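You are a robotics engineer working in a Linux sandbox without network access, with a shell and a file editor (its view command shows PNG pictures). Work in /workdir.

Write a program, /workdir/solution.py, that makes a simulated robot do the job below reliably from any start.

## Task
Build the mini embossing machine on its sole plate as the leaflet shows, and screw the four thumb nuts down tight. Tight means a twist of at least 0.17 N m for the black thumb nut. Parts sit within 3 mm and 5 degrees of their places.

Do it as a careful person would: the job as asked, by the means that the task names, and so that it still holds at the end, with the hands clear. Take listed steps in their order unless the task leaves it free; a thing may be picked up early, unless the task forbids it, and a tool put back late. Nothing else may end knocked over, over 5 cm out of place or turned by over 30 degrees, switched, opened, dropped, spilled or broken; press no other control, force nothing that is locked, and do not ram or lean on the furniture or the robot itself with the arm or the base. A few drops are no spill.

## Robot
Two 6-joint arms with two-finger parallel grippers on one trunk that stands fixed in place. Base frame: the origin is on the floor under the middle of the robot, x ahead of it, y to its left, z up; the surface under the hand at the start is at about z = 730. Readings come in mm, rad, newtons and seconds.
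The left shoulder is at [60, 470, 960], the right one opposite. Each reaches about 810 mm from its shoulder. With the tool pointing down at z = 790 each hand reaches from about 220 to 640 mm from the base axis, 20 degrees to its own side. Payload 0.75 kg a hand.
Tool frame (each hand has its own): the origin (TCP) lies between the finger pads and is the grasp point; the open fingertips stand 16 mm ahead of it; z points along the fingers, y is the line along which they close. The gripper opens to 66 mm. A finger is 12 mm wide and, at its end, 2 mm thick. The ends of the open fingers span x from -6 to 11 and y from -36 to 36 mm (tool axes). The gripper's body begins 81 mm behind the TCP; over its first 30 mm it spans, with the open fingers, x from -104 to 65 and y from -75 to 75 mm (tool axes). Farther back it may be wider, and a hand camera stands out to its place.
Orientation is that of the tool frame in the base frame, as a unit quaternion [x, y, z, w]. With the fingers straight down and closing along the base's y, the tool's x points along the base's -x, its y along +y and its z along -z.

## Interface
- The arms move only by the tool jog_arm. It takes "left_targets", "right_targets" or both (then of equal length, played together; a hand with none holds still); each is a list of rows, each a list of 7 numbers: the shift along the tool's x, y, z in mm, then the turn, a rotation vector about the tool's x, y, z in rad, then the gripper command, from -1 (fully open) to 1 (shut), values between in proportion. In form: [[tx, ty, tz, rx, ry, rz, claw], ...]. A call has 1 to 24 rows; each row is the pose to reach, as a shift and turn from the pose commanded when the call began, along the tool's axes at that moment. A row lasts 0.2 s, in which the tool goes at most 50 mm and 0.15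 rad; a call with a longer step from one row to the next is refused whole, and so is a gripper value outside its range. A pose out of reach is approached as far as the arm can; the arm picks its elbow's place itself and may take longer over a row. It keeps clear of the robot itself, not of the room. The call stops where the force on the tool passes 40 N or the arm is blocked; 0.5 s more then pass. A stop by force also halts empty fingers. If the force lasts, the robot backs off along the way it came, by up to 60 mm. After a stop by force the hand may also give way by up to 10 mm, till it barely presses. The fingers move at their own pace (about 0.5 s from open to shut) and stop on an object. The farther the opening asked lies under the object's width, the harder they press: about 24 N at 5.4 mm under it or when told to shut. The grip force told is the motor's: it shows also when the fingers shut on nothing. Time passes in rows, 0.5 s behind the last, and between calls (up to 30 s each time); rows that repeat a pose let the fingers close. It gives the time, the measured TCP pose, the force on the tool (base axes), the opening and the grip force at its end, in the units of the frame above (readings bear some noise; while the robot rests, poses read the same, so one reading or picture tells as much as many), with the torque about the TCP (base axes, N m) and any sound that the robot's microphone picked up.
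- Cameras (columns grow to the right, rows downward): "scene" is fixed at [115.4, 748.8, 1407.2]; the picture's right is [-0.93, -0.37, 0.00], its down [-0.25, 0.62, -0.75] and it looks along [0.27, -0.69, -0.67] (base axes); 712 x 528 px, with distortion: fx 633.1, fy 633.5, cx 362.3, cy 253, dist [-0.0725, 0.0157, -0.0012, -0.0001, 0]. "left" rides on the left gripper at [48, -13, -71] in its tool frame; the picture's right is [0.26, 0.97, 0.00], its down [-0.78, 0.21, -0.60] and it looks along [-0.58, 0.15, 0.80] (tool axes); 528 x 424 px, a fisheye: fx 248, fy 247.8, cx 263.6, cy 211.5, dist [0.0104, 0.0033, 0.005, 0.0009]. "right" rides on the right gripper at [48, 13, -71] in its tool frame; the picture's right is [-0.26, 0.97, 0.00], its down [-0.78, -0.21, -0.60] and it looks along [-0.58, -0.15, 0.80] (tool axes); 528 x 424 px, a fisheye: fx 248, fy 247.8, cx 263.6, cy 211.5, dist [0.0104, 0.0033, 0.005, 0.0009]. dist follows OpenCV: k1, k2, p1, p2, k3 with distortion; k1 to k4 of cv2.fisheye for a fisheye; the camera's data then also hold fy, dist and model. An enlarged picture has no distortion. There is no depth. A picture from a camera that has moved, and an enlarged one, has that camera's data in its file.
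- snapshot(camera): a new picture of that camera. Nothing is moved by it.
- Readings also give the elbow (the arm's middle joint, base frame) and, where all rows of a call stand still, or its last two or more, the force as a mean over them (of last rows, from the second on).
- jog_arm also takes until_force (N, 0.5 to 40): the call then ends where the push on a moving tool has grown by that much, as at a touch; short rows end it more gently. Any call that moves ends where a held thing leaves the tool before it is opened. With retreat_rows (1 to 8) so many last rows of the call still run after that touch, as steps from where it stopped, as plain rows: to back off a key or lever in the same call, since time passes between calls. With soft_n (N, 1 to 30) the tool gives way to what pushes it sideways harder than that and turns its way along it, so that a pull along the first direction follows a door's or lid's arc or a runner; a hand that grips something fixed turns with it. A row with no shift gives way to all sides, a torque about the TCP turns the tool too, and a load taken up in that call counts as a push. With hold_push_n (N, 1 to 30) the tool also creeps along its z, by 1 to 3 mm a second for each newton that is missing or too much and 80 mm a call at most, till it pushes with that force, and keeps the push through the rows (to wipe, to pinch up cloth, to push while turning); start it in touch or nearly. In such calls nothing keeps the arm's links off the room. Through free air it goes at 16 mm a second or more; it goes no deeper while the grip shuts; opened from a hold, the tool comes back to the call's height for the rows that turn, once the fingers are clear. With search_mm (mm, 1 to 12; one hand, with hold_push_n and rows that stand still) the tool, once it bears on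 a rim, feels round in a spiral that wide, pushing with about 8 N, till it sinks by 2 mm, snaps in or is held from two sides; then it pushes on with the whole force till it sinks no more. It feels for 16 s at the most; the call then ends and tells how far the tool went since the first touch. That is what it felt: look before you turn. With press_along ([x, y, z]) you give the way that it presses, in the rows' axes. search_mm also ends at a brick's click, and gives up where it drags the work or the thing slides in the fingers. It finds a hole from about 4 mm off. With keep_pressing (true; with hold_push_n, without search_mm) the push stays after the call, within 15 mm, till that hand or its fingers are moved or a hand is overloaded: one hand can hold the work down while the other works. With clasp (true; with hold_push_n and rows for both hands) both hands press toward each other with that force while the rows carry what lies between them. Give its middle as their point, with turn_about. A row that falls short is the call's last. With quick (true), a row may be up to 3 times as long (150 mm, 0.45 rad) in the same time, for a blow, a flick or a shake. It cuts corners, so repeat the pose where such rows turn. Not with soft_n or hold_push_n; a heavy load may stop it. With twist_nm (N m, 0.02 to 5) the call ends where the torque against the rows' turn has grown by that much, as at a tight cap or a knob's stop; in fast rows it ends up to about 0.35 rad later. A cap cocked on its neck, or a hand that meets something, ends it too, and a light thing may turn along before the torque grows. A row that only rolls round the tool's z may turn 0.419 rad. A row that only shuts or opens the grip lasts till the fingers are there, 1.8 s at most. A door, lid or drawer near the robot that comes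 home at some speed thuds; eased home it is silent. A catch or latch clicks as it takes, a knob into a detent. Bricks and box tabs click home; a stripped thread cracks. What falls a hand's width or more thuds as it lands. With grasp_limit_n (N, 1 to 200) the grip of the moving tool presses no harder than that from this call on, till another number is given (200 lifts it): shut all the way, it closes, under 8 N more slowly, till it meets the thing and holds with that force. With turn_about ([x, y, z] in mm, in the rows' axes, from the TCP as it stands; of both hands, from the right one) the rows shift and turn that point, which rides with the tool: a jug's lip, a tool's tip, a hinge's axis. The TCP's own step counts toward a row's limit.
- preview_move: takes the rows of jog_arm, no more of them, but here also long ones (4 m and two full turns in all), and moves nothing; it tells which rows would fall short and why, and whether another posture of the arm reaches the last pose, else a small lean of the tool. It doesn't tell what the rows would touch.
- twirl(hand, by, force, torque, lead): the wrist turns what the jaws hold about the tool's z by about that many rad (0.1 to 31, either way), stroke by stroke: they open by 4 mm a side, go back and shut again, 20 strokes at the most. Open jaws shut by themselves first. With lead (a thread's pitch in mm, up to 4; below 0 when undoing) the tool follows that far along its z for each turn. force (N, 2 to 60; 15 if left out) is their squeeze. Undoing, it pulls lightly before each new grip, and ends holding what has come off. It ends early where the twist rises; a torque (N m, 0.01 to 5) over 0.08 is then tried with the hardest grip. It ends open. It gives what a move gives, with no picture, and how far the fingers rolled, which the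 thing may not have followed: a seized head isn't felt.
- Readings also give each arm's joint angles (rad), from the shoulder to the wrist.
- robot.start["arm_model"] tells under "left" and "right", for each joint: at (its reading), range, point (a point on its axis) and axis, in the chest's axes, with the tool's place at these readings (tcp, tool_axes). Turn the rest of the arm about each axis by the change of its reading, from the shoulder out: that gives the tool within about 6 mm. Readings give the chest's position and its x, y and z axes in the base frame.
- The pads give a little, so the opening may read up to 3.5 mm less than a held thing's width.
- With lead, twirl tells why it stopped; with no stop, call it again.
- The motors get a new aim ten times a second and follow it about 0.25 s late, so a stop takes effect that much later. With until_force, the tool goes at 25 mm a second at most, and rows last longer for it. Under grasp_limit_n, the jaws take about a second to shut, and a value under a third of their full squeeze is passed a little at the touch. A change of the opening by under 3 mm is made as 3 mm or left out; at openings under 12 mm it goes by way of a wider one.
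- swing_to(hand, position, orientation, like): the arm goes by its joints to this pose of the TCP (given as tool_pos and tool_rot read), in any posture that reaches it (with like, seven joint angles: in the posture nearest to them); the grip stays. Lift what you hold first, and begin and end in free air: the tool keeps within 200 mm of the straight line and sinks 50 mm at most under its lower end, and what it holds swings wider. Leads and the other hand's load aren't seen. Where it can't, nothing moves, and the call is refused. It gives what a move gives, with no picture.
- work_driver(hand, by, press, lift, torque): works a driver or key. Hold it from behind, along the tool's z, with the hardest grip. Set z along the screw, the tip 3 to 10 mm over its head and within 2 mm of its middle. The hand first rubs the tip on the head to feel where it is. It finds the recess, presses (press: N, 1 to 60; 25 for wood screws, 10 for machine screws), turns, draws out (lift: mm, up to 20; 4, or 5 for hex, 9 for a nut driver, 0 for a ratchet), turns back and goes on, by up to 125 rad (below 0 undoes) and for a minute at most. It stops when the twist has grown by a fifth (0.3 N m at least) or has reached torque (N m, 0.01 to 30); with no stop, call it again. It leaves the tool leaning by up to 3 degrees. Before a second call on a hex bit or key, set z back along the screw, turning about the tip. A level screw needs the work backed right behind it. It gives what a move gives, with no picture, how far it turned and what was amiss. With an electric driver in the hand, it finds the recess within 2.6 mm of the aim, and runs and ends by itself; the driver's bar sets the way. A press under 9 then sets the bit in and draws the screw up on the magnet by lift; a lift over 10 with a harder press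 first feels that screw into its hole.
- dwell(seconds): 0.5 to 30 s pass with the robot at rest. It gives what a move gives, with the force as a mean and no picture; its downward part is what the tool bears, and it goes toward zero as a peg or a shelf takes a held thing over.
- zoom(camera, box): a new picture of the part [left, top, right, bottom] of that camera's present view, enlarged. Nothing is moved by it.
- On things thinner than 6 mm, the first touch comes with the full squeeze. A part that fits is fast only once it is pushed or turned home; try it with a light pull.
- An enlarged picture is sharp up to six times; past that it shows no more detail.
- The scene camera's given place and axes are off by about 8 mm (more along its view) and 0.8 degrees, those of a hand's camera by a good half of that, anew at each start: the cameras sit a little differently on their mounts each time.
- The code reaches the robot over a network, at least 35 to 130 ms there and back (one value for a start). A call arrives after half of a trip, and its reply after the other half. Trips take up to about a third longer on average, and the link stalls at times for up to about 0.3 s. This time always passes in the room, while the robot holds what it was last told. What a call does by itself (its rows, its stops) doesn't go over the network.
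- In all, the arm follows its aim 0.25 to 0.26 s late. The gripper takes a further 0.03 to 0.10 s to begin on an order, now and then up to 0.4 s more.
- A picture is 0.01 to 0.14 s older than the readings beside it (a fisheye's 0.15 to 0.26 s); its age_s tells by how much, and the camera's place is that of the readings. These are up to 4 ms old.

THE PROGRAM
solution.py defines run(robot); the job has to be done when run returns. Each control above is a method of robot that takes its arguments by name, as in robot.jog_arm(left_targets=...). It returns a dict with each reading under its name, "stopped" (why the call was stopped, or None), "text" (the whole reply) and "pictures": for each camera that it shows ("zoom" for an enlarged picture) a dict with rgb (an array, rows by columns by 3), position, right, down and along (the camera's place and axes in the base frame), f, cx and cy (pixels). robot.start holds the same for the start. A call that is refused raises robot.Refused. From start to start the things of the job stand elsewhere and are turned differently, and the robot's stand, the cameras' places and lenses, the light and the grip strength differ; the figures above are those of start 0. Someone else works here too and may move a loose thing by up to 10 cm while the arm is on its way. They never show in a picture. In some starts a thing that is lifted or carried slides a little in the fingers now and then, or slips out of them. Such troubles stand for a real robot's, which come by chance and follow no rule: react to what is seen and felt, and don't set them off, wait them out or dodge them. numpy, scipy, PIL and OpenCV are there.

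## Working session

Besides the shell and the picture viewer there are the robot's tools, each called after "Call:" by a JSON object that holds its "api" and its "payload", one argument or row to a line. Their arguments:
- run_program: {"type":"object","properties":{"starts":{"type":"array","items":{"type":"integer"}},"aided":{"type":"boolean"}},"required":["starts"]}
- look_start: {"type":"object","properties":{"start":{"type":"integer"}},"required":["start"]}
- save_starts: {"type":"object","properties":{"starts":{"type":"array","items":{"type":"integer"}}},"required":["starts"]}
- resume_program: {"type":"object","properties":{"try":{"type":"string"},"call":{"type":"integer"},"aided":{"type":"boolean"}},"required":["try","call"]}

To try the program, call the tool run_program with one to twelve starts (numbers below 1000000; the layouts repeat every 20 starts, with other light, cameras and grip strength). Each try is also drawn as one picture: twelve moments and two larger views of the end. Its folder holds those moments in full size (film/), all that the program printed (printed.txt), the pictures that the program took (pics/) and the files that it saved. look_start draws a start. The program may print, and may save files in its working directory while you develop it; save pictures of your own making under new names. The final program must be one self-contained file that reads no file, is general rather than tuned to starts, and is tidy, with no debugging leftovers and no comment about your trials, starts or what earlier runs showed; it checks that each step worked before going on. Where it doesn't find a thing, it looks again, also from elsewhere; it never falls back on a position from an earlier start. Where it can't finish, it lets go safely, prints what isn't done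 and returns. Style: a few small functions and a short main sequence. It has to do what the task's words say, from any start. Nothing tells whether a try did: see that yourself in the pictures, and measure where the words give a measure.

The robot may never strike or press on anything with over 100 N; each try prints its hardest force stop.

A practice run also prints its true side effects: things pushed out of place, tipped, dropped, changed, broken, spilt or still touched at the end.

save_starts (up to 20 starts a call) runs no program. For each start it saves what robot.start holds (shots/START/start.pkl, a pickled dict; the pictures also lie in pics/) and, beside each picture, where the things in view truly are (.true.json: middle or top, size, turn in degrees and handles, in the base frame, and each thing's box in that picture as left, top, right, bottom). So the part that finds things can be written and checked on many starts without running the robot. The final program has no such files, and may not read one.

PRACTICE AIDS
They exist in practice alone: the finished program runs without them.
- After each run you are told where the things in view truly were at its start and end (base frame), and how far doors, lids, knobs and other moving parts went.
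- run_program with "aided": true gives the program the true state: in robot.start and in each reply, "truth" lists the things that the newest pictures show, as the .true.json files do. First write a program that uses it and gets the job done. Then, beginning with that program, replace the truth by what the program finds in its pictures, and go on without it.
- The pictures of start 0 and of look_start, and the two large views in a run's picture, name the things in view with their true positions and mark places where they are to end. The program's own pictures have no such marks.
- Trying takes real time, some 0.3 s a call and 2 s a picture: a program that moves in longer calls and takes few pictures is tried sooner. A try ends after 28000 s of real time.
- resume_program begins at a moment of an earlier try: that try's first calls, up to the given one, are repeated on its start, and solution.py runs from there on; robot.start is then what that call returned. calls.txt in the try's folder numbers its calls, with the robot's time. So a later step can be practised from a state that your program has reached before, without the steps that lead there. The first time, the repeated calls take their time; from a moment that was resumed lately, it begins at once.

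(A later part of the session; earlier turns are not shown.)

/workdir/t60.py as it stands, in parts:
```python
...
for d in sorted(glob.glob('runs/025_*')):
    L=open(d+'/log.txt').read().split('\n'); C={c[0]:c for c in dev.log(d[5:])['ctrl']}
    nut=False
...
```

Call:
{"api": "run_program", "payload": {
  "starts": [80,90,94,96,82,84,85,87,91,98]
}}

```text
start 80: the program ran to its end; ended at 1698 s after 867 calls; force stops 1, the hardest at 40 N; side effects: none; picture: runs/028_start80/film.png
truly, at the start (base frame, mm): teal bearing block middle [291.0, 74.0, 757.0], turned -5.0 degrees; teal bearing block middle [495.0, -109.0, 757.0], turned 16.0 degrees; cream bearing block middle [515.0, 108.0, 768.0], turned -50.0 degrees; cream bearing block middle [379.0, 214.0, 768.0], turned 155.0 degrees; orange bearing block middle [530.0, 201.0, 759.0], turned -26.0 degrees; orange bearing block middle [409.0, 311.0, 759.0], turned -7.0 degrees; plain steel roller middle [506.0, -245.0, 769.0], turned -90.0 degrees; roller with crank middle [435.0, -261.0, 780.0], turned -90.0 degrees; cream feed bed middle [537.0, 308.0, 762.0], turned -135.0 degrees; cream feed bed middle [372.0, 404.0, 754.0], turned 86.0 degrees; teal machine hood middle [315.0, -170.0, 768.0], turned -90.0 degrees; black thumb nut middle [342.0, -401.0, 740.0], turned 149.0 degrees; black thumb nut middle [410.0, -397.0, 740.0], turned 100.0 degrees; black thumb nut middle [394.0, -214.0, 757.0], turned -91.0 degrees; black thumb nut middle [338.0, -349.0, 757.0], turned 78.0 degrees; sole plate middle [415.0, 5.0, 802.0], turned -90.0 degrees
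truly, at the end (base frame, mm): teal bearing block middle [415.0, 52.0, 767.0], turned 90.0 degrees; cream bearing block middle [415.0, -41.0, 798.0], turned -90.0 degrees; cream bearing block middle [415.0, 52.0, 798.0], turned -90.0 degrees; orange bearing block middle [416.0, -40.0, 831.0], turned -90.0 degrees; orange bearing block middle [415.0, 52.0, 831.0], turned 90.0 degrees; plain steel roller middle [415.0, 6.0, 776.0], turned 90.0 degrees; roller with crank middle [415.0, -10.0, 802.0], turned -90.0 degrees; cream feed bed middle [456.0, 6.0, 772.0], turned -90.0 degrees; cream feed bed middle [374.0, 5.0, 772.0], turned 89.0 degrees; teal machine hood middle [415.0, 5.0, 855.0], turned 90.0 degrees; black thumb nut middle [443.0, -41.0, 859.0], turned -33.0 degrees; black thumb nut middle [443.0, 51.0, 859.0], turned 71.0 degrees; black thumb nut middle [387.0, 51.0, 859.0], turned -5.0 degrees; black thumb nut middle [387.0, -41.0, 859.0], turned -173.0 degrees; yellow t-shirt middle [585.0, 516.0, 758.0], its own corners (two of the hem, then the upper outer ends) [[648.0, 498.0, 732.0], [619.0, 585.0, 732.0], [589.0, 612.0, 731.0], [629.0, 434.0, 731.0]], the middle of its top edge [485.0, 537.0, 732.0], 21% lying open; sole plate middle [415.0, 5.0, 802.0], turned -90.0 degrees
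sim 1698
real 2810 cpu 93

start 90: the program ran to its end; ended at 1801 s after 874 calls; force stops 0; side effects: none; picture: runs/028_start90/film.png
truly, at the start (base frame, mm): teal bearing block middle [366.0, 287.0, 757.0], turned 107.0 degrees; teal bearing block middle [576.0, -117.0, 757.0], turned -90.0 degrees; cream bearing block middle [620.0, -2.0, 768.0], turned 159.0 degrees; cream bearing block middle [404.0, 398.0, 751.0], turned -98.0 degrees; orange bearing block middle [585.0, 195.0, 759.0], turned -90.0 degrees; orange bearing block middle [381.0, 228.0, 759.0], turned -129.0 degrees; plain steel roller middle [606.0, -245.0, 769.0], turned -90.0 degrees; roller with crank middle [535.0, -261.0, 780.0], turned -90.0 degrees; cream feed bed middle [634.0, 285.0, 762.0], turned 13.0 degrees; cream feed bed middle [481.0, 323.0, 762.0], turned 161.0 degrees; teal machine hood middle [415.0, -170.0, 768.0], turned -90.0 degrees; black thumb nut middle [485.0, -211.0, 757.0], turned 49.0 degrees; black thumb nut middle [546.0, -382.0, 740.0], turned -46.0 degrees; black thumb nut middle [483.0, -335.0, 757.0], turned 150.0 degrees; black thumb nut middle [597.0, -338.0, 757.0], turned -146.0 degrees; sole plate middle [515.0, 5.0, 802.0], turned -90.0 degrees
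truly, at the end (base frame, mm): teal bearing block middle [514.0, 52.0, 767.0], turned -90.0 degrees; teal bearing block middle [515.0, -40.0, 767.0], turned -90.0 degrees; cream bearing block middle [515.0, -41.0, 798.0], turned 90.0 degrees; cream bearing block middle [514.0, 52.0, 798.0], turned 90.0 degrees; orange bearing block middle [515.0, 51.0, 831.0], turned 90.0 degrees; plain steel roller middle [514.0, 7.0, 776.0], turned 90.0 degrees; roller with crank middle [515.0, -10.0, 802.0], turned -90.0 degrees; cream feed bed middle [555.0, 6.0, 772.0], turned -90.0 degrees; cream feed bed middle [474.0, 6.0, 772.0], turned 90.0 degrees; teal machine hood middle [515.0, 5.0, 855.0], turned -90.0 degrees; black thumb nut middle [487.0, 51.0, 859.0], turned 112.0 degrees; black thumb nut middle [543.0, -41.0, 859.0], turned -110.0 degrees; black thumb nut middle [487.0, -41.0, 859.0], turned 79.0 degrees; black thumb nut middle [543.0, 51.0, 859.0], turned -158.0 degrees; yellow t-shirt middle [685.0, 516.0, 758.0], its own corners (two of the hem, then the upper outer ends) [[748.0, 498.0, 732.0], [719.0, 585.0, 732.0], [689.0, 612.0, 731.0], [729.0, 434.0, 731.0]], the middle of its top edge [585.0, 537.0, 732.0], 21% lying open; sole plate middle [515.0, 5.0, 802.0], turned -90.0 degrees
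sim 1801
real 3200 cpu 84

start 94: the program ran to its end; ended at 1896 s after 1047 calls; force stops 0; side effects: none; picture: runs/028_start94/film.png
truly, at the start (base frame, mm): teal bearing block middle [448.0, 106.0, 757.0], turned -95.0 degrees; teal bearing block middle [597.0, -88.0, 757.0], turned 65.0 degrees; cream bearing block middle [629.0, 154.0, 768.0], turned 9.0 degrees; cream bearing block middle [430.0, 250.0, 768.0], turned -90.0 degrees; orange bearing block middle [378.0, 407.0, 742.0], turned -92.0 degrees; orange bearing block middle [544.0, 230.0, 759.0], turned 74.0 degrees; plain steel roller middle [606.0, -245.0, 769.0], turned -90.0 degrees; roller with crank middle [535.0, -261.0, 780.0], turned -90.0 degrees; cream feed bed middle [571.0, 354.0, 762.0], turned 160.0 degrees; cream feed bed middle [475.0, 357.0, 762.0], turned -54.0 degrees; teal machine hood middle [415.0, -170.0, 768.0], turned -90.0 degrees; black thumb nut middle [482.0, -277.0, 757.0], turned -123.0 degrees; black thumb nut middle [419.0, -347.0, 757.0], turned 88.0 degrees; black thumb nut middle [635.0, -330.0, 757.0], turned 58.0 degrees; black thumb nut middle [386.0, -388.0, 740.0], turned 119.0 degrees; sole plate middle [515.0, 5.0, 802.0], turned -90.0 degrees
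truly, at the end (base frame, mm): teal bearing block middle [514.0, 51.0, 767.0], turned -90.0 degrees; teal bearing block middle [515.0, -41.0, 767.0], turned 91.0 degrees; cream bearing block middle [516.0, -41.0, 798.0], turned 91.0 degrees; cream bearing block middle [514.0, 52.0, 798.0], turned 90.0 degrees; orange bearing block middle [515.0, 51.0, 831.0], turned 90.0 degrees; orange bearing block middle [516.0, -41.0, 831.0], turned 91.0 degrees; plain steel roller middle [514.0, 6.0, 776.0], turned 91.0 degrees; roller with crank middle [515.0, -10.0, 802.0], turned -89.0 degrees; cream feed bed middle [555.0, 5.0, 772.0], turned -90.0 degrees; cream feed bed middle [473.0, 5.0, 772.0], turned 90.0 degrees; teal machine hood middle [515.0, 6.0, 855.0], turned -90.0 degrees; black thumb nut middle [487.0, 51.0, 859.0], turned -35.0 degrees; black thumb nut middle [543.0, 51.0, 859.0], turned 10.0 degrees; black thumb nut middle [487.0, -41.0, 859.0], turned 71.0 degrees; black thumb nut middle [543.0, -41.0, 859.0], turned 50.0 degrees; yellow t-shirt middle [685.0, 516.0, 758.0], its own corners (two of the hem, then the upper outer ends) [[748.0, 498.0, 732.0], [719.0, 585.0, 732.0], [689.0, 612.0, 731.0], [729.0, 434.0, 731.0]], the middle of its top edge [585.0, 537.0, 732.0], 21% lying open
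sim 1896
real 3072 cpu 110

start 96: the program ran to its end; ended at 2029 s after 1069 calls; force stops 1, the hardest at 40 N; side effects: none; picture: runs/028_start96/film.png
truly, at the start (base frame, mm): teal bearing block middle [391.0, -10.0, 757.0], turned 31.0 degrees; teal bearing block middle [569.0, -153.0, 757.0], turned 87.0 degrees; cream bearing block middle [585.0, 140.0, 768.0], turned -90.0 degrees; cream bearing block middle [408.0, 230.0, 768.0], turned -126.0 degrees; orange bearing block middle [675.0, 322.0, 742.0], turned 171.0 degrees; orange bearing block middle [504.0, 290.0, 759.0], turned 176.0 degrees; plain steel roller middle [606.0, -245.0, 769.0], turned -90.0 degrees; roller with crank middle [535.0, -261.0, 780.0], turned -90.0 degrees; cream feed bed middle [570.0, 336.0, 762.0], turned 143.0 degrees; cream feed bed middle [407.0, 371.0, 762.0], turned -70.0 degrees; teal machine hood middle [415.0, -170.0, 768.0], turned -90.0 degrees; black thumb nut middle [412.0, -424.0, 740.0], turned 117.0 degrees; black thumb nut middle [573.0, -379.0, 740.0], turned -33.0 degrees; black thumb nut middle [523.0, -387.0, 740.0], turned 126.0 degrees; black thumb nut middle [364.0, -347.0, 757.0], turned -68.0 degrees; sole plate middle [515.0, 5.0, 802.0], turned -90.0 degrees
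truly, at the end (base frame, mm): teal bearing block middle [516.0, -41.0, 767.0], turned 91.0 degrees; cream bearing block middle [516.0, -41.0, 798.0], turned -89.0 degrees; cream bearing block middle [514.0, 51.0, 798.0], turned 90.0 degrees; orange bearing block middle [514.0, 52.0, 831.0], turned -90.0 degrees; orange bearing block middle [516.0, -41.0, 831.0], turned -89.0 degrees; roller with crank middle [515.0, -10.0, 802.0], turned -89.0 degrees; cream feed bed middle [556.0, 5.0, 772.0], turned -90.0 degrees; cream feed bed middle [473.0, 5.0, 772.0], turned 90.0 degrees; teal machine hood middle [515.0, 5.0, 855.0], turned -89.0 degrees; black thumb nut middle [543.0, -41.0, 859.0], turned -125.0 degrees; black thumb nut middle [487.0, -41.0, 859.0], turned -94.0 degrees; black thumb nut middle [543.0, 51.0, 859.0], turned 160.0 degrees; black thumb nut middle [487.0, 51.0, 859.0], turned -120.0 degrees; yellow t-shirt middle [685.0, 516.0, 758.0], its own corners (two of the hem, then the upper outer ends) [[748.0, 498.0, 732.0], [719.0, 585.0, 732.0], [689.0, 612.0, 731.0], [729.0, 434.0, 731.0]], the middle of its top edge [585.0, 537.0, 732.0], 21% lying open; sole plate middle [515.0, 5.0, 802.0], turned -90.0 degrees; embossing machine board middle [490.0, 5.0, 764.0], turned -90.0 degrees
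sim 2029
real 3442 cpu 101

start 82: the program ran to its end; ended at 2140 s after 1075 calls; force stops 1, the hardest at 40 N; side effects: none; picture: runs/028_start82/film.png
truly, at the start (base frame, mm): teal bearing block middle [388.0, 131.0, 757.0], turned -18.0 degrees; teal bearing block middle [560.0, -80.0, 757.0], turned -91.0 degrees; cream bearing block middle [639.0, 50.0, 768.0], turned -167.0 degrees; cream bearing block middle [399.0, 308.0, 768.0], turned 61.0 degrees; orange bearing block middle [605.0, 365.0, 759.0], turned 96.0 degrees; orange bearing block middle [678.0, 248.0, 737.0], turned -1.0 degrees; plain steel roller middle [606.0, -245.0, 769.0], turned -90.0 degrees; roller with crank middle [535.0, -261.0, 780.0], turned -90.0 degrees; cream feed bed middle [526.0, 285.0, 762.0], turned -87.0 degrees; cream feed bed middle [499.0, 373.0, 762.0], turned 16.0 degrees; teal machine hood middle [415.0, -170.0, 768.0], turned -90.0 degrees; black thumb nut middle [615.0, -333.0, 757.0], turned 158.0 degrees; black thumb nut middle [498.0, -341.0, 757.0], turned 176.0 degrees; black thumb nut middle [471.0, -385.0, 740.0], turned 115.0 degrees; black thumb nut middle [550.0, -364.0, 757.0], turned -74.0 degrees; sole plate middle [515.0, 5.0, 802.0], turned -90.0 degrees
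truly, at the end (base frame, mm): teal bearing block middle [514.0, 52.0, 767.0], turned -90.0 degrees; teal bearing block middle [514.0, -40.0, 767.0], turned -90.0 degrees; cream bearing block middle [514.0, -41.0, 798.0], turned -90.0 degrees; cream bearing block middle [514.0, 52.0, 798.0], turned -90.0 degrees; orange bearing block middle [514.0, 52.0, 831.0], turned 90.0 degrees; orange bearing block middle [514.0, -40.0, 831.0], turned -90.0 degrees; roller with crank middle [513.0, -10.0, 802.0], turned -90.0 degrees; cream feed bed middle [555.0, 5.0, 772.0], turned -90.0 degrees; cream feed bed middle [473.0, 5.0, 772.0], turned 91.0 degrees; teal machine hood middle [514.0, 6.0, 855.0], turned -90.0 degrees; black thumb nut middle [486.0, 51.0, 859.0], turned 147.0 degrees; black thumb nut middle [487.0, -41.0, 859.0], turned 133.0 degrees; black thumb nut middle [543.0, -41.0, 859.0], turned 51.0 degrees; black thumb nut middle [542.0, 51.0, 859.0], turned 35.0 degrees; yellow t-shirt middle [685.0, 516.0, 758.0], its own corners (two of the hem, then the upper outer ends) [[748.0, 498.0, 732.0], [719.0, 585.0, 732.0], [689.0, 612.0, 731.0], [729.0, 434.0, 731.0]], the middle of its top edge [585.0, 537.0, 732.0], 21% lying open; sole plate middle [514.0, 5.0, 802.0], turned -90.0 degrees
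sim 2140
real 3669 cpu 141

start 84: the program ran to its end; ended at 2044 s after 1007 calls; force stops 0; side effects: none; picture: runs/028_start84/film.png
truly, at the start (base frame, mm): teal bearing block middle [384.0, -71.0, 757.0], turned 147.0 degrees; teal bearing block middle [604.0, -196.0, 757.0], turned 43.0 degrees; cream bearing block middle [585.0, 40.0, 768.0], turned -90.0 degrees; cream bearing block middle [386.0, 213.0, 768.0], turned 26.0 degrees; orange bearing block middle [397.0, 121.0, 759.0], turned -50.0 degrees; orange bearing block middle [484.0, 303.0, 752.0], turned 21.0 degrees; plain steel roller middle [606.0, -345.0, 769.0], turned -90.0 degrees; roller with crank middle [535.0, -361.0, 780.0], turned -90.0 degrees; cream feed bed middle [588.0, 270.0, 762.0], turned -173.0 degrees; cream feed bed middle [464.0, 204.0, 762.0], turned -79.0 degrees; teal machine hood middle [415.0, -270.0, 768.0], turned -90.0 degrees; black thumb nut middle [577.0, -543.0, 740.0], turned 134.0 degrees; black thumb nut middle [457.0, -403.0, 757.0], turned 107.0 degrees; black thumb nut middle [378.0, -442.0, 757.0], turned -170.0 degrees; black thumb nut middle [463.0, -502.0, 740.0], turned -50.0 degrees; sole plate middle [515.0, -95.0, 802.0], turned -90.0 degrees
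truly, at the end (base frame, mm): teal bearing block middle [514.0, -49.0, 767.0], turned -90.0 degrees; teal bearing block middle [514.0, -141.0, 767.0], turned -90.0 degrees; cream bearing block middle [514.0, -141.0, 798.0], turned 90.0 degrees; cream bearing block middle [514.0, -48.0, 798.0], turned 90.0 degrees; orange bearing block middle [515.0, -141.0, 831.0], turned -90.0 degrees; orange bearing block middle [515.0, -49.0, 831.0], turned -90.0 degrees; plain steel roller middle [514.0, -96.0, 776.0], turned -90.0 degrees; roller with crank middle [515.0, -112.0, 802.0], turned -90.0 degrees; cream feed bed middle [474.0, -96.0, 772.0], turned 90.0 degrees; cream feed bed middle [556.0, -96.0, 772.0], turned -88.0 degrees; teal machine hood middle [514.0, -95.0, 855.0], turned 90.0 degrees; black thumb nut middle [543.0, -141.0, 859.0], turned -118.0 degrees; black thumb nut middle [487.0, -49.0, 859.0], turned 12.0 degrees; black thumb nut middle [487.0, -141.0, 859.0], turned -61.0 degrees; black thumb nut middle [543.0, -49.0, 859.0], turned -121.0 degrees; yellow t-shirt middle [685.0, 416.0, 758.0], its own corners (two of the hem, then the upper outer ends) [[748.0, 398.0, 732.0], [719.0, 485.0, 732.0], [689.0, 512.0, 731.0], [729.0, 334.0, 731.0]], the middle of its top edge [585.0, 437.0, 732.0], 21% lying open
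sim 2044
real 3142 cpu 118

start 85: the program ran to its end; ended at 1708 s after 898 calls; force stops 0; side effects: none; picture: runs/028_start85/film.png
truly, at the start (base frame, mm): teal bearing block middle [319.0, 152.0, 757.0], turned -131.0 degrees; teal bearing block middle [630.0, -267.0, 737.0], turned 179.0 degrees; cream bearing block middle [548.0, 101.0, 768.0], turned -100.0 degrees; cream bearing block middle [367.0, 403.0, 751.0], turned 120.0 degrees; orange bearing block middle [326.0, 291.0, 759.0], turned 150.0 degrees; orange bearing block middle [435.0, 368.0, 759.0], turned -7.0 degrees; plain steel roller middle [556.0, -245.0, 769.0], turned -90.0 degrees; roller with crank middle [485.0, -261.0, 780.0], turned -90.0 degrees; cream feed bed middle [503.0, 359.0, 762.0], turned -104.0 degrees; cream feed bed middle [433.0, 271.0, 762.0], turned 147.0 degrees; teal machine hood middle [365.0, -170.0, 768.0], turned -90.0 degrees; black thumb nut middle [432.0, -423.0, 740.0], turned 52.0 degrees; black thumb nut middle [310.0, -401.0, 740.0], turned 104.0 degrees; black thumb nut middle [563.0, -329.0, 757.0], turned -54.0 degrees; black thumb nut middle [436.0, -318.0, 757.0], turned -156.0 degrees; sole plate middle [465.0, 5.0, 802.0], turned -90.0 degrees
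truly, at the end (base frame, mm): teal bearing block middle [464.0, 51.0, 767.0], turned 90.0 degrees; teal bearing block middle [464.0, -41.0, 767.0], turned 90.0 degrees; cream bearing block middle [464.0, -41.0, 798.0], turned -90.0 degrees; cream bearing block middle [464.0, 52.0, 798.0], turned -90.0 degrees; orange bearing block middle [464.0, -40.0, 831.0], turned -90.0 degrees; orange bearing block middle [465.0, 51.0, 831.0], turned -90.0 degrees; plain steel roller middle [464.0, 6.0, 776.0], turned 90.0 degrees; roller with crank middle [465.0, -11.0, 802.0], turned -90.0 degrees; cream feed bed middle [424.0, 5.0, 772.0], turned 90.0 degrees; cream feed bed middle [506.0, 5.0, 772.0], turned -90.0 degrees; teal machine hood middle [464.0, 6.0, 855.0], turned 90.0 degrees; black thumb nut middle [493.0, 51.0, 859.0], turned 28.0 degrees; black thumb nut middle [493.0, -41.0, 859.0], turned 7.0 degrees; black thumb nut middle [437.0, -41.0, 859.0], turned -60.0 degrees; black thumb nut middle [437.0, 51.0, 859.0], turned 151.0 degrees; yellow t-shirt middle [635.0, 516.0, 758.0], its own corners (two of the hem, then the upper outer ends) [[698.0, 498.0, 732.0], [669.0, 585.0, 732.0], [639.0, 612.0, 731.0], [679.0, 434.0, 731.0]], the middle of its top edge [535.0, 537.0, 732.0], 21% lying open
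sim 1708
real 2755 cpu 98

start 87: the program ran to its end; ended at 2459 s after 1732 calls; force stops 8, the hardest at 44 N; side effects: none; picture: runs/028_start87/film.png
truly, at the start (base frame, mm): teal bearing block middle [364.0, 159.0, 757.0], turned 19.0 degrees; teal bearing block middle [676.0, -296.0, 737.0], turned 15.0 degrees; cream bearing block middle [543.0, 139.0, 768.0], turned 145.0 degrees; cream bearing block middle [574.0, 249.0, 768.0], turned -117.0 degrees; orange bearing block middle [641.0, 307.0, 759.0], turned -167.0 degrees; orange bearing block middle [469.0, 361.0, 759.0], turned 30.0 degrees; plain steel roller middle [606.0, -245.0, 769.0], turned -90.0 degrees; roller with crank middle [535.0, -261.0, 780.0], turned -90.0 degrees; cream feed bed middle [563.0, 351.0, 762.0], turned 55.0 degrees; cream feed bed middle [387.0, 339.0, 762.0], turned 173.0 degrees; teal machine hood middle [415.0, -170.0, 768.0], turned -90.0 degrees; black thumb nut middle [479.0, -401.0, 740.0], turned -158.0 degrees; black thumb nut middle [606.0, -352.0, 757.0], turned -139.0 degrees; black thumb nut middle [422.0, -292.0, 757.0], turned 87.0 degrees; black thumb nut middle [422.0, -401.0, 740.0], turned 21.0 degrees; embossing machine board middle [490.0, 5.0, 764.0], turned -90.0 degrees
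truly, at the end (base frame, mm): teal bearing block middle [547.0, 31.0, 771.0], turned -122.0 degrees; teal bearing block middle [497.0, -47.0, 771.0], turned -123.0 degrees; cream bearing block middle [495.0, -46.0, 801.0], turned 57.0 degrees; cream bearing block middle [545.0, 32.0, 801.0], turned -122.0 degrees; orange bearing block middle [494.0, -45.0, 834.0], turned -122.0 degrees; orange bearing block middle [543.0, 32.0, 834.0], turned -122.0 degrees; plain steel roller middle [521.0, -8.0, 780.0], turned 57.0 degrees; roller with crank middle [509.0, -19.0, 806.0], turned -122.0 degrees; cream feed bed middle [487.0, 13.0, 774.0], turned 56.0 degrees; cream feed bed middle [556.0, -31.0, 778.0], turned -121.0 degrees; teal machine hood middle [517.0, -6.0, 858.0], turned -122.0 degrees; black thumb nut middle [533.0, -14.0, 864.0], turned 34.0 degrees; black thumb nut middle [556.0, 91.0, 757.0], turned 32.0 degrees; black thumb nut middle [562.0, 118.0, 758.0], turned 53.0 degrees; black thumb nut middle [370.0, 8.0, 759.0], turned 1.0 degrees; yellow t-shirt middle [685.0, 516.0, 758.0], its own corners (two of the hem, then the upper outer ends) [[748.0, 498.0, 732.0], [719.0, 585.0, 732.0], [689.0, 612.0, 731.0], [729.0, 434.0, 731.0]], the middle of its top edge [585.0, 537.0, 732.0], 21% lying open
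A thumb nut is not tight.
Stopped: the thumb nut could not be built in. Not built in: thumb nut.
sim 2459
real 4293 cpu 207

start 91: the program ran to its end; ended at 1817 s after 937 calls; force stops 0; side effects: none; picture: runs/028_start91/film.png
truly, at the start (base frame, mm): teal bearing block middle [317.0, -61.0, 757.0], turned -173.0 degrees; teal bearing block middle [584.0, -65.0, 757.0], turned -12.0 degrees; cream bearing block middle [587.0, 123.0, 754.0], turned -28.0 degrees; cream bearing block middle [457.0, 318.0, 768.0], turned 130.0 degrees; orange bearing block middle [522.0, 225.0, 759.0], turned -100.0 degrees; orange bearing block middle [401.0, 405.0, 751.0], turned -143.0 degrees; plain steel roller middle [556.0, -245.0, 769.0], turned -90.0 degrees; roller with crank middle [485.0, -261.0, 780.0], turned -90.0 degrees; cream feed bed middle [578.0, 299.0, 762.0], turned -35.0 degrees; cream feed bed middle [380.0, 325.0, 762.0], turned 90.0 degrees; teal machine hood middle [365.0, -170.0, 768.0], turned -90.0 degrees; black thumb nut middle [541.0, -335.0, 757.0], turned -39.0 degrees; black thumb nut middle [404.0, -325.0, 757.0], turned -61.0 degrees; black thumb nut middle [382.0, -379.0, 740.0], turned -167.0 degrees; black thumb nut middle [358.0, -334.0, 757.0], turned -69.0 degrees; sole plate middle [465.0, 5.0, 802.0], turned -90.0 degrees
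truly, at the end (base frame, mm): teal bearing block middle [465.0, 51.0, 767.0], turned -90.0 degrees; cream bearing block middle [465.0, -41.0, 798.0], turned -90.0 degrees; cream bearing block middle [465.0, 51.0, 798.0], turned -90.0 degrees; orange bearing block middle [466.0, -42.0, 831.0], turned -90.0 degrees; orange bearing block middle [465.0, 51.0, 831.0], turned 90.0 degrees; plain steel roller middle [465.0, 6.0, 776.0], turned -90.0 degrees; roller with crank middle [465.0, -11.0, 802.0], turned -90.0 degrees; cream feed bed middle [506.0, 5.0, 772.0], turned -90.0 degrees; cream feed bed middle [424.0, 4.0, 772.0], turned 91.0 degrees; teal machine hood middle [465.0, 4.0, 855.0], turned 90.0 degrees; black thumb nut middle [437.0, -41.0, 859.0], turned -82.0 degrees; black thumb nut middle [437.0, 51.0, 859.0], turned -109.0 degrees; black thumb nut middle [493.0, -41.0, 859.0], turned 133.0 degrees; black thumb nut middle [493.0, 51.0, 859.0], turned 45.0 degrees; yellow t-shirt middle [635.0, 516.0, 758.0], its own corners (two of the hem, then the upper outer ends) [[698.0, 498.0, 732.0], [669.0, 585.0, 732.0], [639.0, 612.0, 731.0], [679.0, 434.0, 731.0]], the middle of its top edge [535.0, 537.0, 732.0], 21% lying open; sole plate middle [465.0, 5.0, 802.0], turned -90.0 degrees
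sim 1817
real 3104 cpu 125

start 98: the program ran to its end; ended at 2199 s after 1128 calls; force stops 1, the hardest at 40 N; side effects: none; picture: runs/028_start98/film.png
truly, at the start (base frame, mm): teal bearing block middle [371.0, -98.0, 757.0], turned 99.0 degrees; teal bearing block middle [612.0, -151.0, 757.0], turned 34.0 degrees; cream bearing block middle [571.0, 58.0, 768.0], turned 109.0 degrees; cream bearing block middle [531.0, 323.0, 768.0], turned -128.0 degrees; orange bearing block middle [608.0, 163.0, 759.0], turned 50.0 degrees; orange bearing block middle [433.0, 163.0, 759.0], turned 83.0 degrees; plain steel roller middle [606.0, -295.0, 769.0], turned -90.0 degrees; roller with crank middle [535.0, -311.0, 780.0], turned -90.0 degrees; cream feed bed middle [553.0, 242.0, 762.0], turned -169.0 degrees; cream feed bed middle [395.0, 294.0, 762.0], turned -94.0 degrees; teal machine hood middle [415.0, -220.0, 768.0], turned -90.0 degrees; black thumb nut middle [547.0, -440.0, 740.0], turned 55.0 degrees; black thumb nut middle [480.0, -440.0, 740.0], turned 170.0 degrees; black thumb nut middle [420.0, -443.0, 740.0], turned -56.0 degrees; black thumb nut middle [358.0, -452.0, 740.0], turned 129.0 degrees; sole plate middle [515.0, -45.0, 802.0], turned -90.0 degrees
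truly, at the end (base frame, mm): teal bearing block middle [514.0, 1.0, 767.0], turned 90.0 degrees; teal bearing block middle [514.0, -91.0, 767.0], turned -90.0 degrees; cream bearing block middle [514.0, -91.0, 798.0], turned -90.0 degrees; cream bearing block middle [515.0, 1.0, 798.0], turned -90.0 degrees; orange bearing block middle [515.0, -91.0, 831.0], turned 90.0 degrees; orange bearing block middle [515.0, 1.0, 831.0], turned 90.0 degrees; plain steel roller middle [514.0, -45.0, 776.0], turned 90.0 degrees; roller with crank middle [515.0, -61.0, 802.0], turned -90.0 degrees; cream feed bed middle [555.0, -45.0, 772.0], turned -90.0 degrees; cream feed bed middle [473.0, -44.0, 772.0], turned 90.0 degrees; teal machine hood middle [515.0, -45.0, 855.0], turned 90.0 degrees; black thumb nut middle [487.0, -91.0, 859.0], turned 36.0 degrees; black thumb nut middle [487.0, 1.0, 859.0], turned -68.0 degrees; black thumb nut middle [543.0, 1.0, 859.0], turned -113.0 degrees; black thumb nut middle [543.0, -91.0, 859.0], turned 43.0 degrees; yellow t-shirt middle [685.0, 466.0, 758.0], its own corners (two of the hem, then the upper outer ends) [[748.0, 448.0, 732.0], [719.0, 535.0, 732.0], [689.0, 562.0, 731.0], [729.0, 384.0, 731.0]], the middle of its top edge [585.0, 487.0, 732.0], 21% lying open
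sim 2199
real 3461 cpu 134
```

```bash
cd /workdir; for f in runs/028*/log.txt; do grep -H 'SAY\|SURVEY' $f | cut -c6-140; done | sed 's/\/log.txt//; s/SAY Trying again://' | grep -v start87; echo; grep 'SAY\|SURVEY\|THREAD\|screwed\|STROKE\|insert False\|stopped' runs/028_start87/log.txt | cut -c1-200 | head -60
```

```text
028_start80:[108 t=124] SURVEY 15 []
028_start80:[238 t=336]  the feed bed does not sit in its place.
028_start80:[423 t=603]  the orange bearing block slipped out of the fingers.
028_start82:[106 t=112] SURVEY 15 []
028_start82:[157 t=195]  the teal bearing block slipped out of the fingers.
028_start82:[364 t=528]  the cream bearing block slipped out of the fingers.
028_start84:[107 t=121] SURVEY 15 []
028_start84:[302 t=436]  the fingers missed the feed bed.
028_start85:[125 t=137] SURVEY 15 []
028_start90:[119 t=130] SURVEY 15 ['plain  0.75 d18 tilt 0/9']
028_start90:[179 t=215]  no grasp takes the plain roller to its seat.
028_start91:[159 t=174] SURVEY 15 ['plain  0.73 d14 tilt 0/9']
028_start91:[230 t=275]  the plain roller is not where it was seen.
028_start94:[241 t=265] SURVEY 15 ['teal b 0.92 d4 tilt 1/0', 'plain  0.76 d17 tilt 0/9']
028_start94:[312 t=364]  no grasp takes the plain roller to its seat.
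028_start96:[165 t=183] SURVEY 15 []
028_start96:[544 t=769]  the orange bearing block is not where it was seen.
028_start96:[549 t=780]  the orange bearing block is not where it was seen.
028_start98:[117 t=124] SURVEY 15 []
028_start98:[545 t=781]  the orange bearing block slipped out of the fingers.
028_start98:[574 t=824]  the orange bearing block is not where it was seen.

[110 t=119] SURVEY 15 ['plain  0.74 d18 tilt 0/9']
[141 t=190]    jog r 2 tip [  7.7 -59.3  76.5] lean 91 w 19.0 F [ 2.3  3.5 -1.4] M [-0.13  0.03 -0.09] stopped in row 2 (right hand): it sank and bears again, or is held from two sides; the commanded 
[142 t=190]  insert False [  7.3  -6.4 -13.4   0.3  -2.8  14.4]
[224 t=294] SAY Trying again: no grasp takes the plain roller to its seat.
[282 t=368]    jog l 2 tip [-55.5  -0.8  26.6] lean 15 w 57.0 F [-5.   8.5 -1. ] M [-0.39 -0.12 -0.11] stopped in row 2 (left hand): it sank and bears again, or is held from two sides; the commanded p
[314 t=419]    jog l 2 tip [40.6 21.2 40.5] lean 39 w 55.0 F [-22.4  12.6   1.1] M [-0.09 -0.25  0.28] stopped in row 2 (left hand): it sank and bears again, or is held from two sides; the commanded p
[315 t=419]  insert False [-1.3  2.7 -0.8 -4.8  0.2 -1.7]
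[330 t=445]    jog l 2 tip [54.8 16.5 49.9] lean 36 w 55.0 F [-15.7   9.9   1.5] M [-0.06 -0.27  0.22] stopped in row 2 (left hand): the force on the tool passed its limit at 40 N (the readings are fr
[331 t=445]  insert False [14.   0.7  5.5  0.8 -1.7 -1.1]
[344 t=464]    jog l 2 tip [38.8 17.8 36. ] lean 39 w 55.0 F [-20.1  11.5   1.7] M [-0.15 -0.25  0.24] stopped in row 2 (left hand): it sank and bears again, or is held from two sides; the commanded p
[377 t=504]    jog l 2 tip [-12.6  45.8  82.1] lean 17 w 13.0 F [-1.5  0.8 -0.2] M [-0.1  -0.11 -0.03] stopped in row 2 (left hand): it sank and bears again, or is held from two sides; the commanded p
[388 t=516]    jog l 3 tip [ 47.7 153.9  82.5] lean 36 w 31.8 F [16.8 -6.2  1.6] M [-0.03  0.28 -0.15] stopped in row 4 (left hand): the force on the tool passed its limit at 40 N (the readings are fr
[391 t=520] SAY Trying again: the fingers missed the cream bearing block.
[477 t=650]    jog r 2 tip [ 3.   4.2 68.7] lean 26 w 21.5 F [-8.5 -9.2  0.2] M [ 0.36 -0.17  0.12] stopped in row 2 (right hand): it sank and bears again, or is held from two sides; the commanded pos
[608 t=817]  THREAD False [ 28.5 -44.5 108. ]
[608 t=817]  insert False [ 1.6 -0.1 -1.  -0.1 -0.5  0.1]
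[611 t=820]    jog r 3 tip [ 25.9 -46.8 124.9] lean 27 w 22.5 F [-15.6 -11.1  -5.7] M [-0.04 -0.48 -0.11] stopped in row 3 (right hand): the force on the tool passed its limit at 40 N (the readings ar
[612 t=821]    jog r 3 tip [ 26.3 -47.5 125.1] lean 27 w 22.5 F [-11.1  -6.3  -4.4] M [-0.11 -0.54 -0.09] stopped in row 3 (right hand): the force on the tool passed its limit at 40 N (the readings ar
[613 t=822]    jog r 3 tip [ 27.  -47.1 124.2] lean 27 w 22.5 F [ 1.1  1.9 -2.6] M [-0.24 -0.02  0.  ] stopped in row 3 (right hand): the force on the tool passed its limit at 40 N (the readings are f
[614 t=823]    jog r 13 tip [ 23.8 -60.5 127.7] lean 25 w 22.8 F [-13.5  -8.6  -3.8] M [-0.34  0.14  0.01] stopped in row 4 (right hand): the force on the tool passed its limit at 40 N (the readings a
[615 t=824]    jog r 12 tip [ 20.6 -78.5 128.9] lean 24 w 22.5 F [-15.   -8.4  -2.7] M [-0.17  0.23  0.11] stopped in row 4 (right hand): the force on the tool passed its limit at 40 N (the readings a
[616 t=825]    jog r 11 tip [  25.8 -120.5  115.5] lean 22 w 22.5 F [3.3 0.9 3. ] M [-0.16  0.23  0.03] stopped in row 4 (right hand): the force on the tool passed its limit at 44 N (the readings are 
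[616 t=825] SAY Trying again: the right arm met something on its way.
[732 t=996]  THREAD False [ 30.7 -43.3 117. ]
[732 t=996]  insert False [ 3.8  0.   8.  -0.3 -1.3  0.1]
[747 t=1014]  THREAD True [ 28.7 -46.7 108.9]
[752 t=1018] STROKE right 85 lean 30
[834 t=1302]  screwed (False, np.float64(8.499999999999993))
[836 t=1302] STROKE left 75 lean 45
[865 t=1362]  screwed (False, np.float64(1.25))
[873 t=1368] STROKE right 100 lean 38
[885 t=1392]  screwed (False, np.float64(0.2777777777777778))
[893 t=1399] STROKE right 105 lean 38
[903 t=1421]  screwed (False, np.float64(0.2916666666666667))
[911 t=1427] STROKE left 55 lean 38
[923 t=1448]  screwed (False, np.float64(0.1527777777777778))
[931 t=1455] SAY A thumb nut is not tight.
[1056 t=1613] SAY Trying again: the thumb nut is not where it was seen.
[1078 t=1642] SAY Trying again: the thumb nut is not where it was seen.
[1141 t=1718]  THREAD True [ 27.8  45.7 104.7]
[1153 t=1735] SAY Trying again: the thumb nut does not sit in its place.
[1221 t=1809]  THREAD True [28.2 47.9 99.7]
[1233 t=1826] SAY Trying again: the thumb nut does not sit in its place.
[1412 t=2053]  THREAD True [ 30.4  41.3 109.7]
[1423 t=2063] SAY Trying again: the thumb nut does not sit in its place.
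[1608 t=2301]  THREAD True [ 27.3  46.7 101.1]
[1620 t=2319] SAY Trying again: the thumb nut does not sit in its place.
[1731 t=2456] SAY Trying again: the thumb nut is not where it was seen.
[1731 t=2456] SAY Stopped: the thumb nut could not be built in. Not built in: thumb nut.
```

View /workdir/runs/028_start87/film.png

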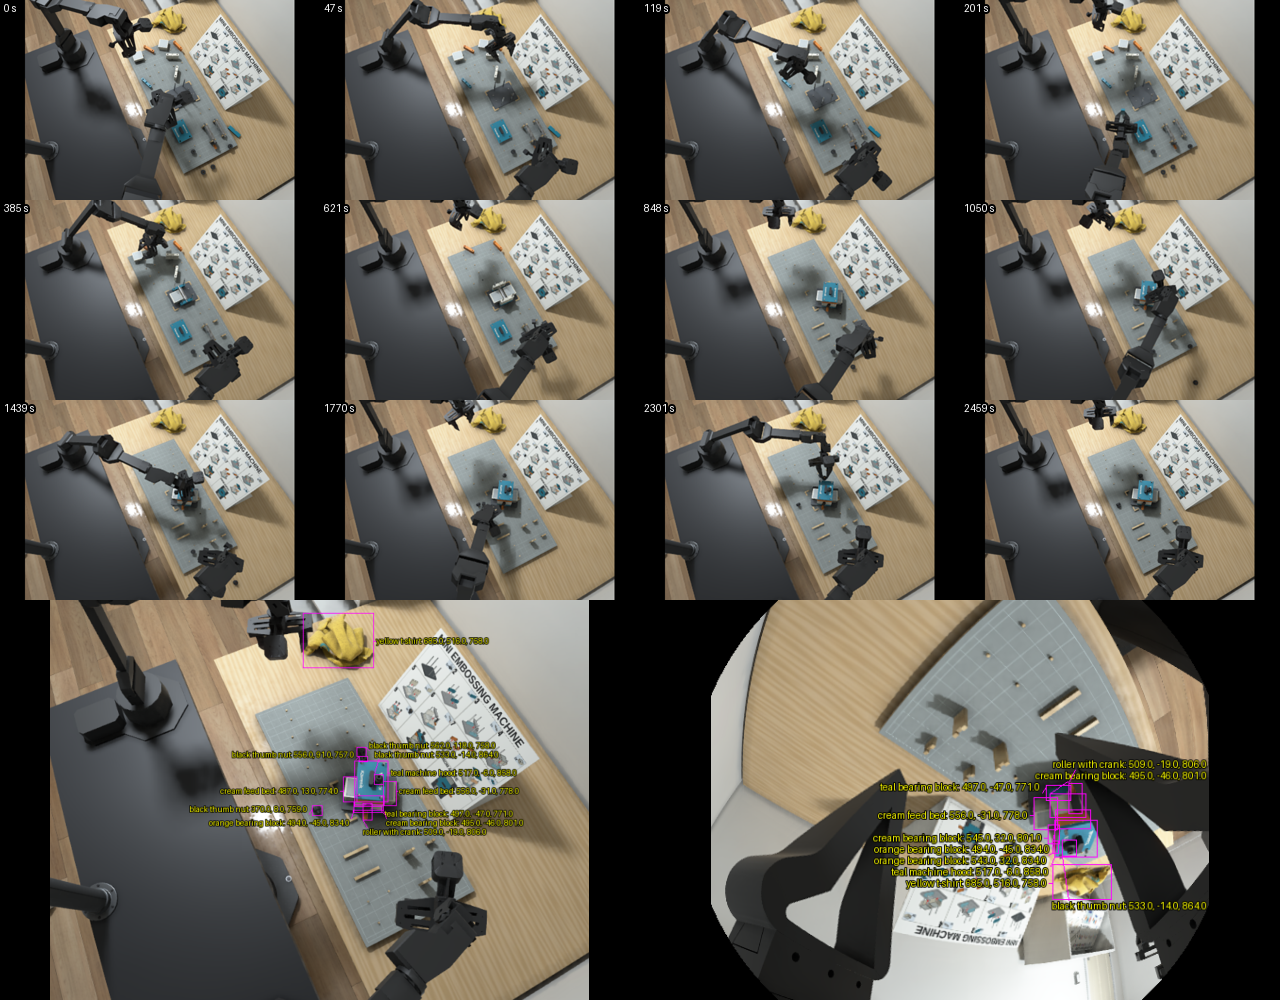

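```bash
cd /workdir; r(){ awk -F'[][ ]' -v a=$2 -v b=$3 '$2>=a && $2<=b' runs/$1/log.txt | cut -c1-150; echo; }; r 028_start87 590 616; for f in runs/028*/log.txt; do echo $f; grep -B9 'THREAD' $f | awk '/held/{s=""} /jog/{gsub(/[\[\]]/," "); s=s" "$9} /THREAD/{print "   ",s,"|",$0; s=""}' | cut -c1-170; done | head -70
```

```text
[590 t=788]    jog r 6 tip [ -92.9 -406.3   46.7] lean 30 w 22.8 F [ 8.3 -1.1 -8.4] M [-0.13 -0.26 -0.13] 
[591 t=788]  held [ 0.2  0.5  0.1  0.1  0.1 -0.1] share 0.83
[591 t=788] PUT (array([ 28., -46., 109.]), 'lean', 30, 'seat')
[592 t=792]    jog r 15 tip [ 26.7 -49.  141.2] lean 29 w 22.5 F [-18.8 -14.7  -0.8] M [0.04 0.11 0.04] 
[593 t=792]    jog r 2 tip [ 27.8 -46.8 135.6] lean 30 w 22.8 F [18.2 12.1  1. ] M [-0.28  0.18  0.09] 
[595 t=792]  held [ 0.1 -0.  -0.1  0.   0.1 -0. ] share 0.85
[596 t=794]    jog r 2 tip [ 28.5 -47.3 131.2] lean 30 w 22.8 F [16.4 12.5  0.8] M [-0.27  0.23  0.09] 
[597 t=795]    jog r 2 tip [ 28.7 -47.8 126. ] lean 30 w 22.8 F [-10.4  -6.8   4. ] M [-0.07  0.05  0.01] 
[598 t=796]    jog r 2 tip [ 28.6 -47.1 125.7] lean 30 w 22.8 F [22.3 16.6  0.1] M [-0.22  0.22  0.1 ] 
[599 t=797]    jog r 2 tip [ 27.2 -47.4 126.1] lean 30 w 22.8 F [-1.6 -1.8 -4.8] M [ 0.14 -0.3  -0.12] 
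[600 t=798]    jog r 2 tip [ 28.5 -45.7 128.5] lean 30 w 22.8 F [ 9.3  5.8 -3.1] M [-0.29  0.19  0.08] 
[601 t=798]    jog r 2 tip [ 27.5 -46.4 129.3] lean 30 w 22.5 F [-4.3 -3.4 -6.3] M [ 0.23 -0.21 -0.1 ] 
[602 t=800]    jog r 3 tip [ 29.2 -46.  123.6] lean 30 w 22.5 F [-15.3 -11.1   6.5] M [-0.24  0.27  0.12] 
[603 t=802]    jog r 11 tip [ 29.1 -45.9 123.7] lean 31 w 22.2 F [-19.8 -14.8   2.3] M [ 0.11 -0.29 -0.17] 
[604 t=806]    jog r 12 tip [ 29.1 -45.2 123.5] lean 30 w 22.2 F [-24.5 -18.6   4.1] M [ 0.12 -0.32 -0.14] 
[605 t=808]    jog r 11 tip [ 28.9 -45.3 123.5] lean 31 w 22.2 F [-18.6 -12.8   3.6] M [ 0.01 -0.26 -0.12] 
[606 t=811]    jog r 12 tip [ 29.1 -45.  123.3] lean 30 w 22.2 F [-22.3 -15.7   4.9] M [ 0.21 -0.41 -0.09] 
[607 t=814]    jog r 11 tip [ 29.1 -44.8 123.2] lean 31 w 22.2 F [-20.9 -15.7   6.2] M [-0.04 -0.32 -0.16] 
[608 t=817]    jog r 12 tip [ 28.7 -45.1 123.2] lean 31 w 22.2 F [-17.8 -11.6   4.3] M [ 0.27 -0.34 -0.12] 
[608 t=817]  THREAD False [ 28.5 -44.5 108. ]
[608 t=817]  insert False [ 1.6 -0.1 -1.  -0.1 -0.5  0.1]
[609 t=818]    jog r 3 tip [ 26.1 -48.1 124.8] lean 30 w 22.2 F [ -6.1  -2.  -12.6] M [ 0.32 -0.47 -0.05] 
[610 t=818]  held [-0.1 -0.2  0.3 -0.5 -1.4  0.4] share 0.86
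[610 t=818] PUT (array([ 28., -46., 109.]), 'lean', 29, 'seat')
[611 t=820]    jog r 3 tip [ 25.9 -46.8 124.9] lean 27 w 22.5 F [-15.6 -11.1  -5.7] M [-0.04 -0.48 -0.11] stopped in row 3 (right hand): the force on 
[612 t=821]    jog r 3 tip [ 26.3 -47.5 125.1] lean 27 w 22.5 F [-11.1  -6.3  -4.4] M [-0.11 -0.54 -0.09] stopped in row 3 (right hand): the force on 
[613 t=822]    jog r 3 tip [ 27.  -47.1 124.2] lean 27 w 22.5 F [ 1.1  1.9 -2.6] M [-0.24 -0.02  0.  ] stopped in row 3 (right hand): the force on the
[614 t=823]    jog r 13 tip [ 23.8 -60.5 127.7] lean 25 w 22.8 F [-13.5  -8.6  -3.8] M [-0.34  0.14  0.01] stopped in row 4 (right hand): the force on
[615 t=824]    jog r 12 tip [ 20.6 -78.5 128.9] lean 24 w 22.5 F [-15.   -8.4  -2.7] M [-0.17  0.23  0.11] stopped in row 4 (right hand): the force on
[616 t=825]    jog r 11 tip [  25.8 -120.5  115.5] lean 22 w 22.5 F [3.3 0.9 3. ] M [-0.16  0.23  0.03] stopped in row 4 (right hand): the force on th
[616 t=825] SAY Trying again: the right arm met something on its way.
[616 t=825] scan [ -92. -407.] thumb nut

runs/028_start80/log.txt
     132.3 126.8 129.3 128.1 135.4 132.2 126.4 123.6 123. | [541 t=771]  THREAD True [ 29.6 -47.2 106. ]
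     129.8 129.3 127.3 126.8 126.2 123.5 123.6 123.5 122.8 | [632 t=1020]  THREAD True [ 29.8  47.1 107.2]
     130.9 128.7 125.4 128.7 121.9 122.2 121.5 | [722 t=1276]  THREAD True [-28.2 -47.4 106.2]
     129.7 125.9 126.2 127.2 131.8 129.1 122.1 122.1 122. | [804 t=1508]  THREAD True [-26.6  47.  107.3]
runs/028_start82/log.txt
     132.3 126.2 126.1 125.8 126.9 128.8 126.3 123. 122.6 | [574 t=815]  THREAD True [ 30.  -45.7 107.6]
     131. 128.2 128.3 129.5 133.2 126.7 126.5 123.8 123.8 | [702 t=1114]  THREAD True [ 28.6  43.8 107.4]
     126.9 126.7 127.3 128.1 128.4 125.7 125.6 121.8 121.6 | [893 t=1606]  THREAD True [-25.5 -45.3 106.5]
     124.5 127.2 126.9 124.9 124.6 124.8 124.9 121.9 121.6 | [988 t=1848]  THREAD True [-26.   47.4 108. ]
runs/028_start84/log.txt
     132.3 129.3 125.4 127.6 129.6 125. 122.1 121.6 | [604 t=908]  THREAD True [ 28.4 -45.6 106.1]
     129.5 125.9 126. 125.8 126. 125.8 125.8 122.8 122.6 | [715 t=1202]  THREAD True [ 29.   45.9 106.9]
     128.2 128.9 128.4 125. 125.2 125.2 125. 122.4 121.5 | [836 t=1507]  THREAD True [-28.2 -45.6 106.5]
     126.7 127. 125.5 126.7 128.6 130.1 126. 123.2 122.8 | [924 t=1746]  THREAD True [-26.5  45.1 106.7]
runs/028_start85/log.txt
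     134.2 131.7 130.7 123. 122.9 122.6 | [549 t=750]  THREAD True [ 28.2  45.9 105.6]
     125.7 125.6 126.1 127.7 128.3 128.8 125.5 122.7 122.6 | [637 t=994]  THREAD True [ 29.1 -45.  107.5]
     131.4 126.9 126.4 128.1 129. 125.2 122.7 122.4 | [733 t=1242]  THREAD True [-27.3 -45.6 107.5]
     130.8 127. 127.6 126.5 126.3 127.9 126.4 123.7 123.6 | [831 t=1497]  THREAD True [-26.6  46.8 107.9]
runs/028_start87/log.txt
     128.5 129.3 123.6 123.7 123.5 123.5 123.3 123.2 123.2 | [608 t=817]  THREAD False [ 28.5 -44.5 108. ]
     132.6 132.5 132.5 132.6 132.9 132.5 132.7 132.5 132.8 | [732 t=996]  THREAD False [ 30.7 -43.3 117. ]
     126.4 126.2 126.2 126.9 127.1 128.3 126. 124.5 125. | [747 t=1014]  THREAD True [ 28.7 -46.7 108.9]
     129.4 125.2 128.6 128.8 128.8 121. 120.6 119.1 | [1141 t=1718]  THREAD True [ 27.8  45.7 104.7]
     132.6 129.9 129.3 117.2 117.6 114.4 | [1221 t=1809]  THREAD True [28.2 47.9 99.7]
     128.9 126.7 128.1 129. 118.7 118.7 124.8 | [1412 t=2053]  THREAD True [ 30.4  41.3 109.7]
     133.5 126.9 132.3 125.5 127.7 129.1 125.7 119.6 116.4 | [1608 t=2301]  THREAD True [ 27.3  46.7 101.1]
runs/028_start90/log.txt
     132.5 126.5 126.9 127.6 131.2 130.7 126. 123.8 123.7 | [480 t=627]  THREAD True [ 29.1 -45.6 107.7]
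     136. 137.1 134.7 126.4 126.1 126. 125.8 125.4 125.1 | [615 t=1010]  THREAD True [ 28.9  47.6 107.4]
     131.4 125.9 126.2 125.7 126.1 128.6 126.1 123.3 123.2 | [725 t=1298]  THREAD True [-27.5 -45.4 107.3]
     130.5 129.1 128.6 124.6 122.5 122.3 | [818 t=1578]  THREAD True [-26.5  47.3 107.9]
runs/028_start91/log.txt
     125.4 126.3 126.7 128.2 125.1 122.1 122.1 | [561 t=747]  THREAD True [ 29.  -45.9 107.2]
     129.6 127.2 127.8 122.3 122.2 121.7 121.6 | [656 t=1048]  THREAD True [ 30.8  47.1 107.7]
     127.7 129.2 130.2 129.7 127.4 127. 127.1 124.2 123.4 | [763 t=1354]  THREAD True [-26.5 -47.  106.8]
     129.2 122.8 122.6 122.3 | [865 t=1607]  THREAD True [-26.3  46.6 107.5]
runs/028_start94/log.txt
     127.5 128.3 126.8 127.6 126.6 126.6 126.6 123.8 123.8 | [647 t=826]  THREAD True [ 29.9 -45.7 108.9]
     130.7 128.6 134. 127.4 127.9 123.7 123.9 123.8 123.7 | [750 t=1096]  THREAD True [ 29.9  47.9 107.9]
     131.6 127.7 127.9 128.1 128.7 124.9 122. 121.6 | [884 t=1421]  THREAD True [-26.7 -45.9 107. ]
     125.1 125.1 125.3 126.1 125.1 125.1 125.3 122.5 122.1 | [976 t=1677]  THREAD True [-26.7  46.6 107.9]
runs/028_start96/log.txt
     127.4 132.8 132.7 130.4 127.5 127.6 127.6 124.8 124.4 | [642 t=910]  THREAD True [ 28.7 -45.6 107.6]
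     127.6 126.8 124.1 124.3 124.4 124.3 124.2 123.9 123.8 | [788 t=1252]  THREAD False [ 29.3  45.8 109.4]
     123.6 125.6 127.6 127.6 124.7 124.4 124.4 121.6 121.5 | [804 t=1274]  THREAD True [ 28.7  45.4 107.2]
     133.5 133.7 133.7 133.9 129.5 129.6 129.5 127.2 126.6 | [920 t=1560]  THREAD True [-26.9 -45.6 108.6]
     126.2 126.9 128. 129.1 127.5 128.7 126. 123.5 123.3 | [1009 t=1811]  THREAD True [-26.4  47.  108.4]
runs/028_start98/log.txt
     125.7 126.1 126.7 126. 125.3 127.9 125.6 122.7 122.4 | [664 t=947]  THREAD True [ 29.3 -45.8 107.8]
     122.7 123. 125.1 126.5 125.4 125.5 125.5 122.3 122.2 | [810 t=1352]  THREAD True [ 28.7  47.2 108.1]
     132.3 125.3 125.7 126.2 127.1 131.8 125.2 122.7 122.6 | [945 t=1659]  THREAD True [-27.3 -46.1 107.5]
     126.9 125.5 125.4 125.6 125.4 125.4 125.5 120.2 119.6 | [1052 t=1943]  THREAD True [-28.2  46.8 105.1]
```

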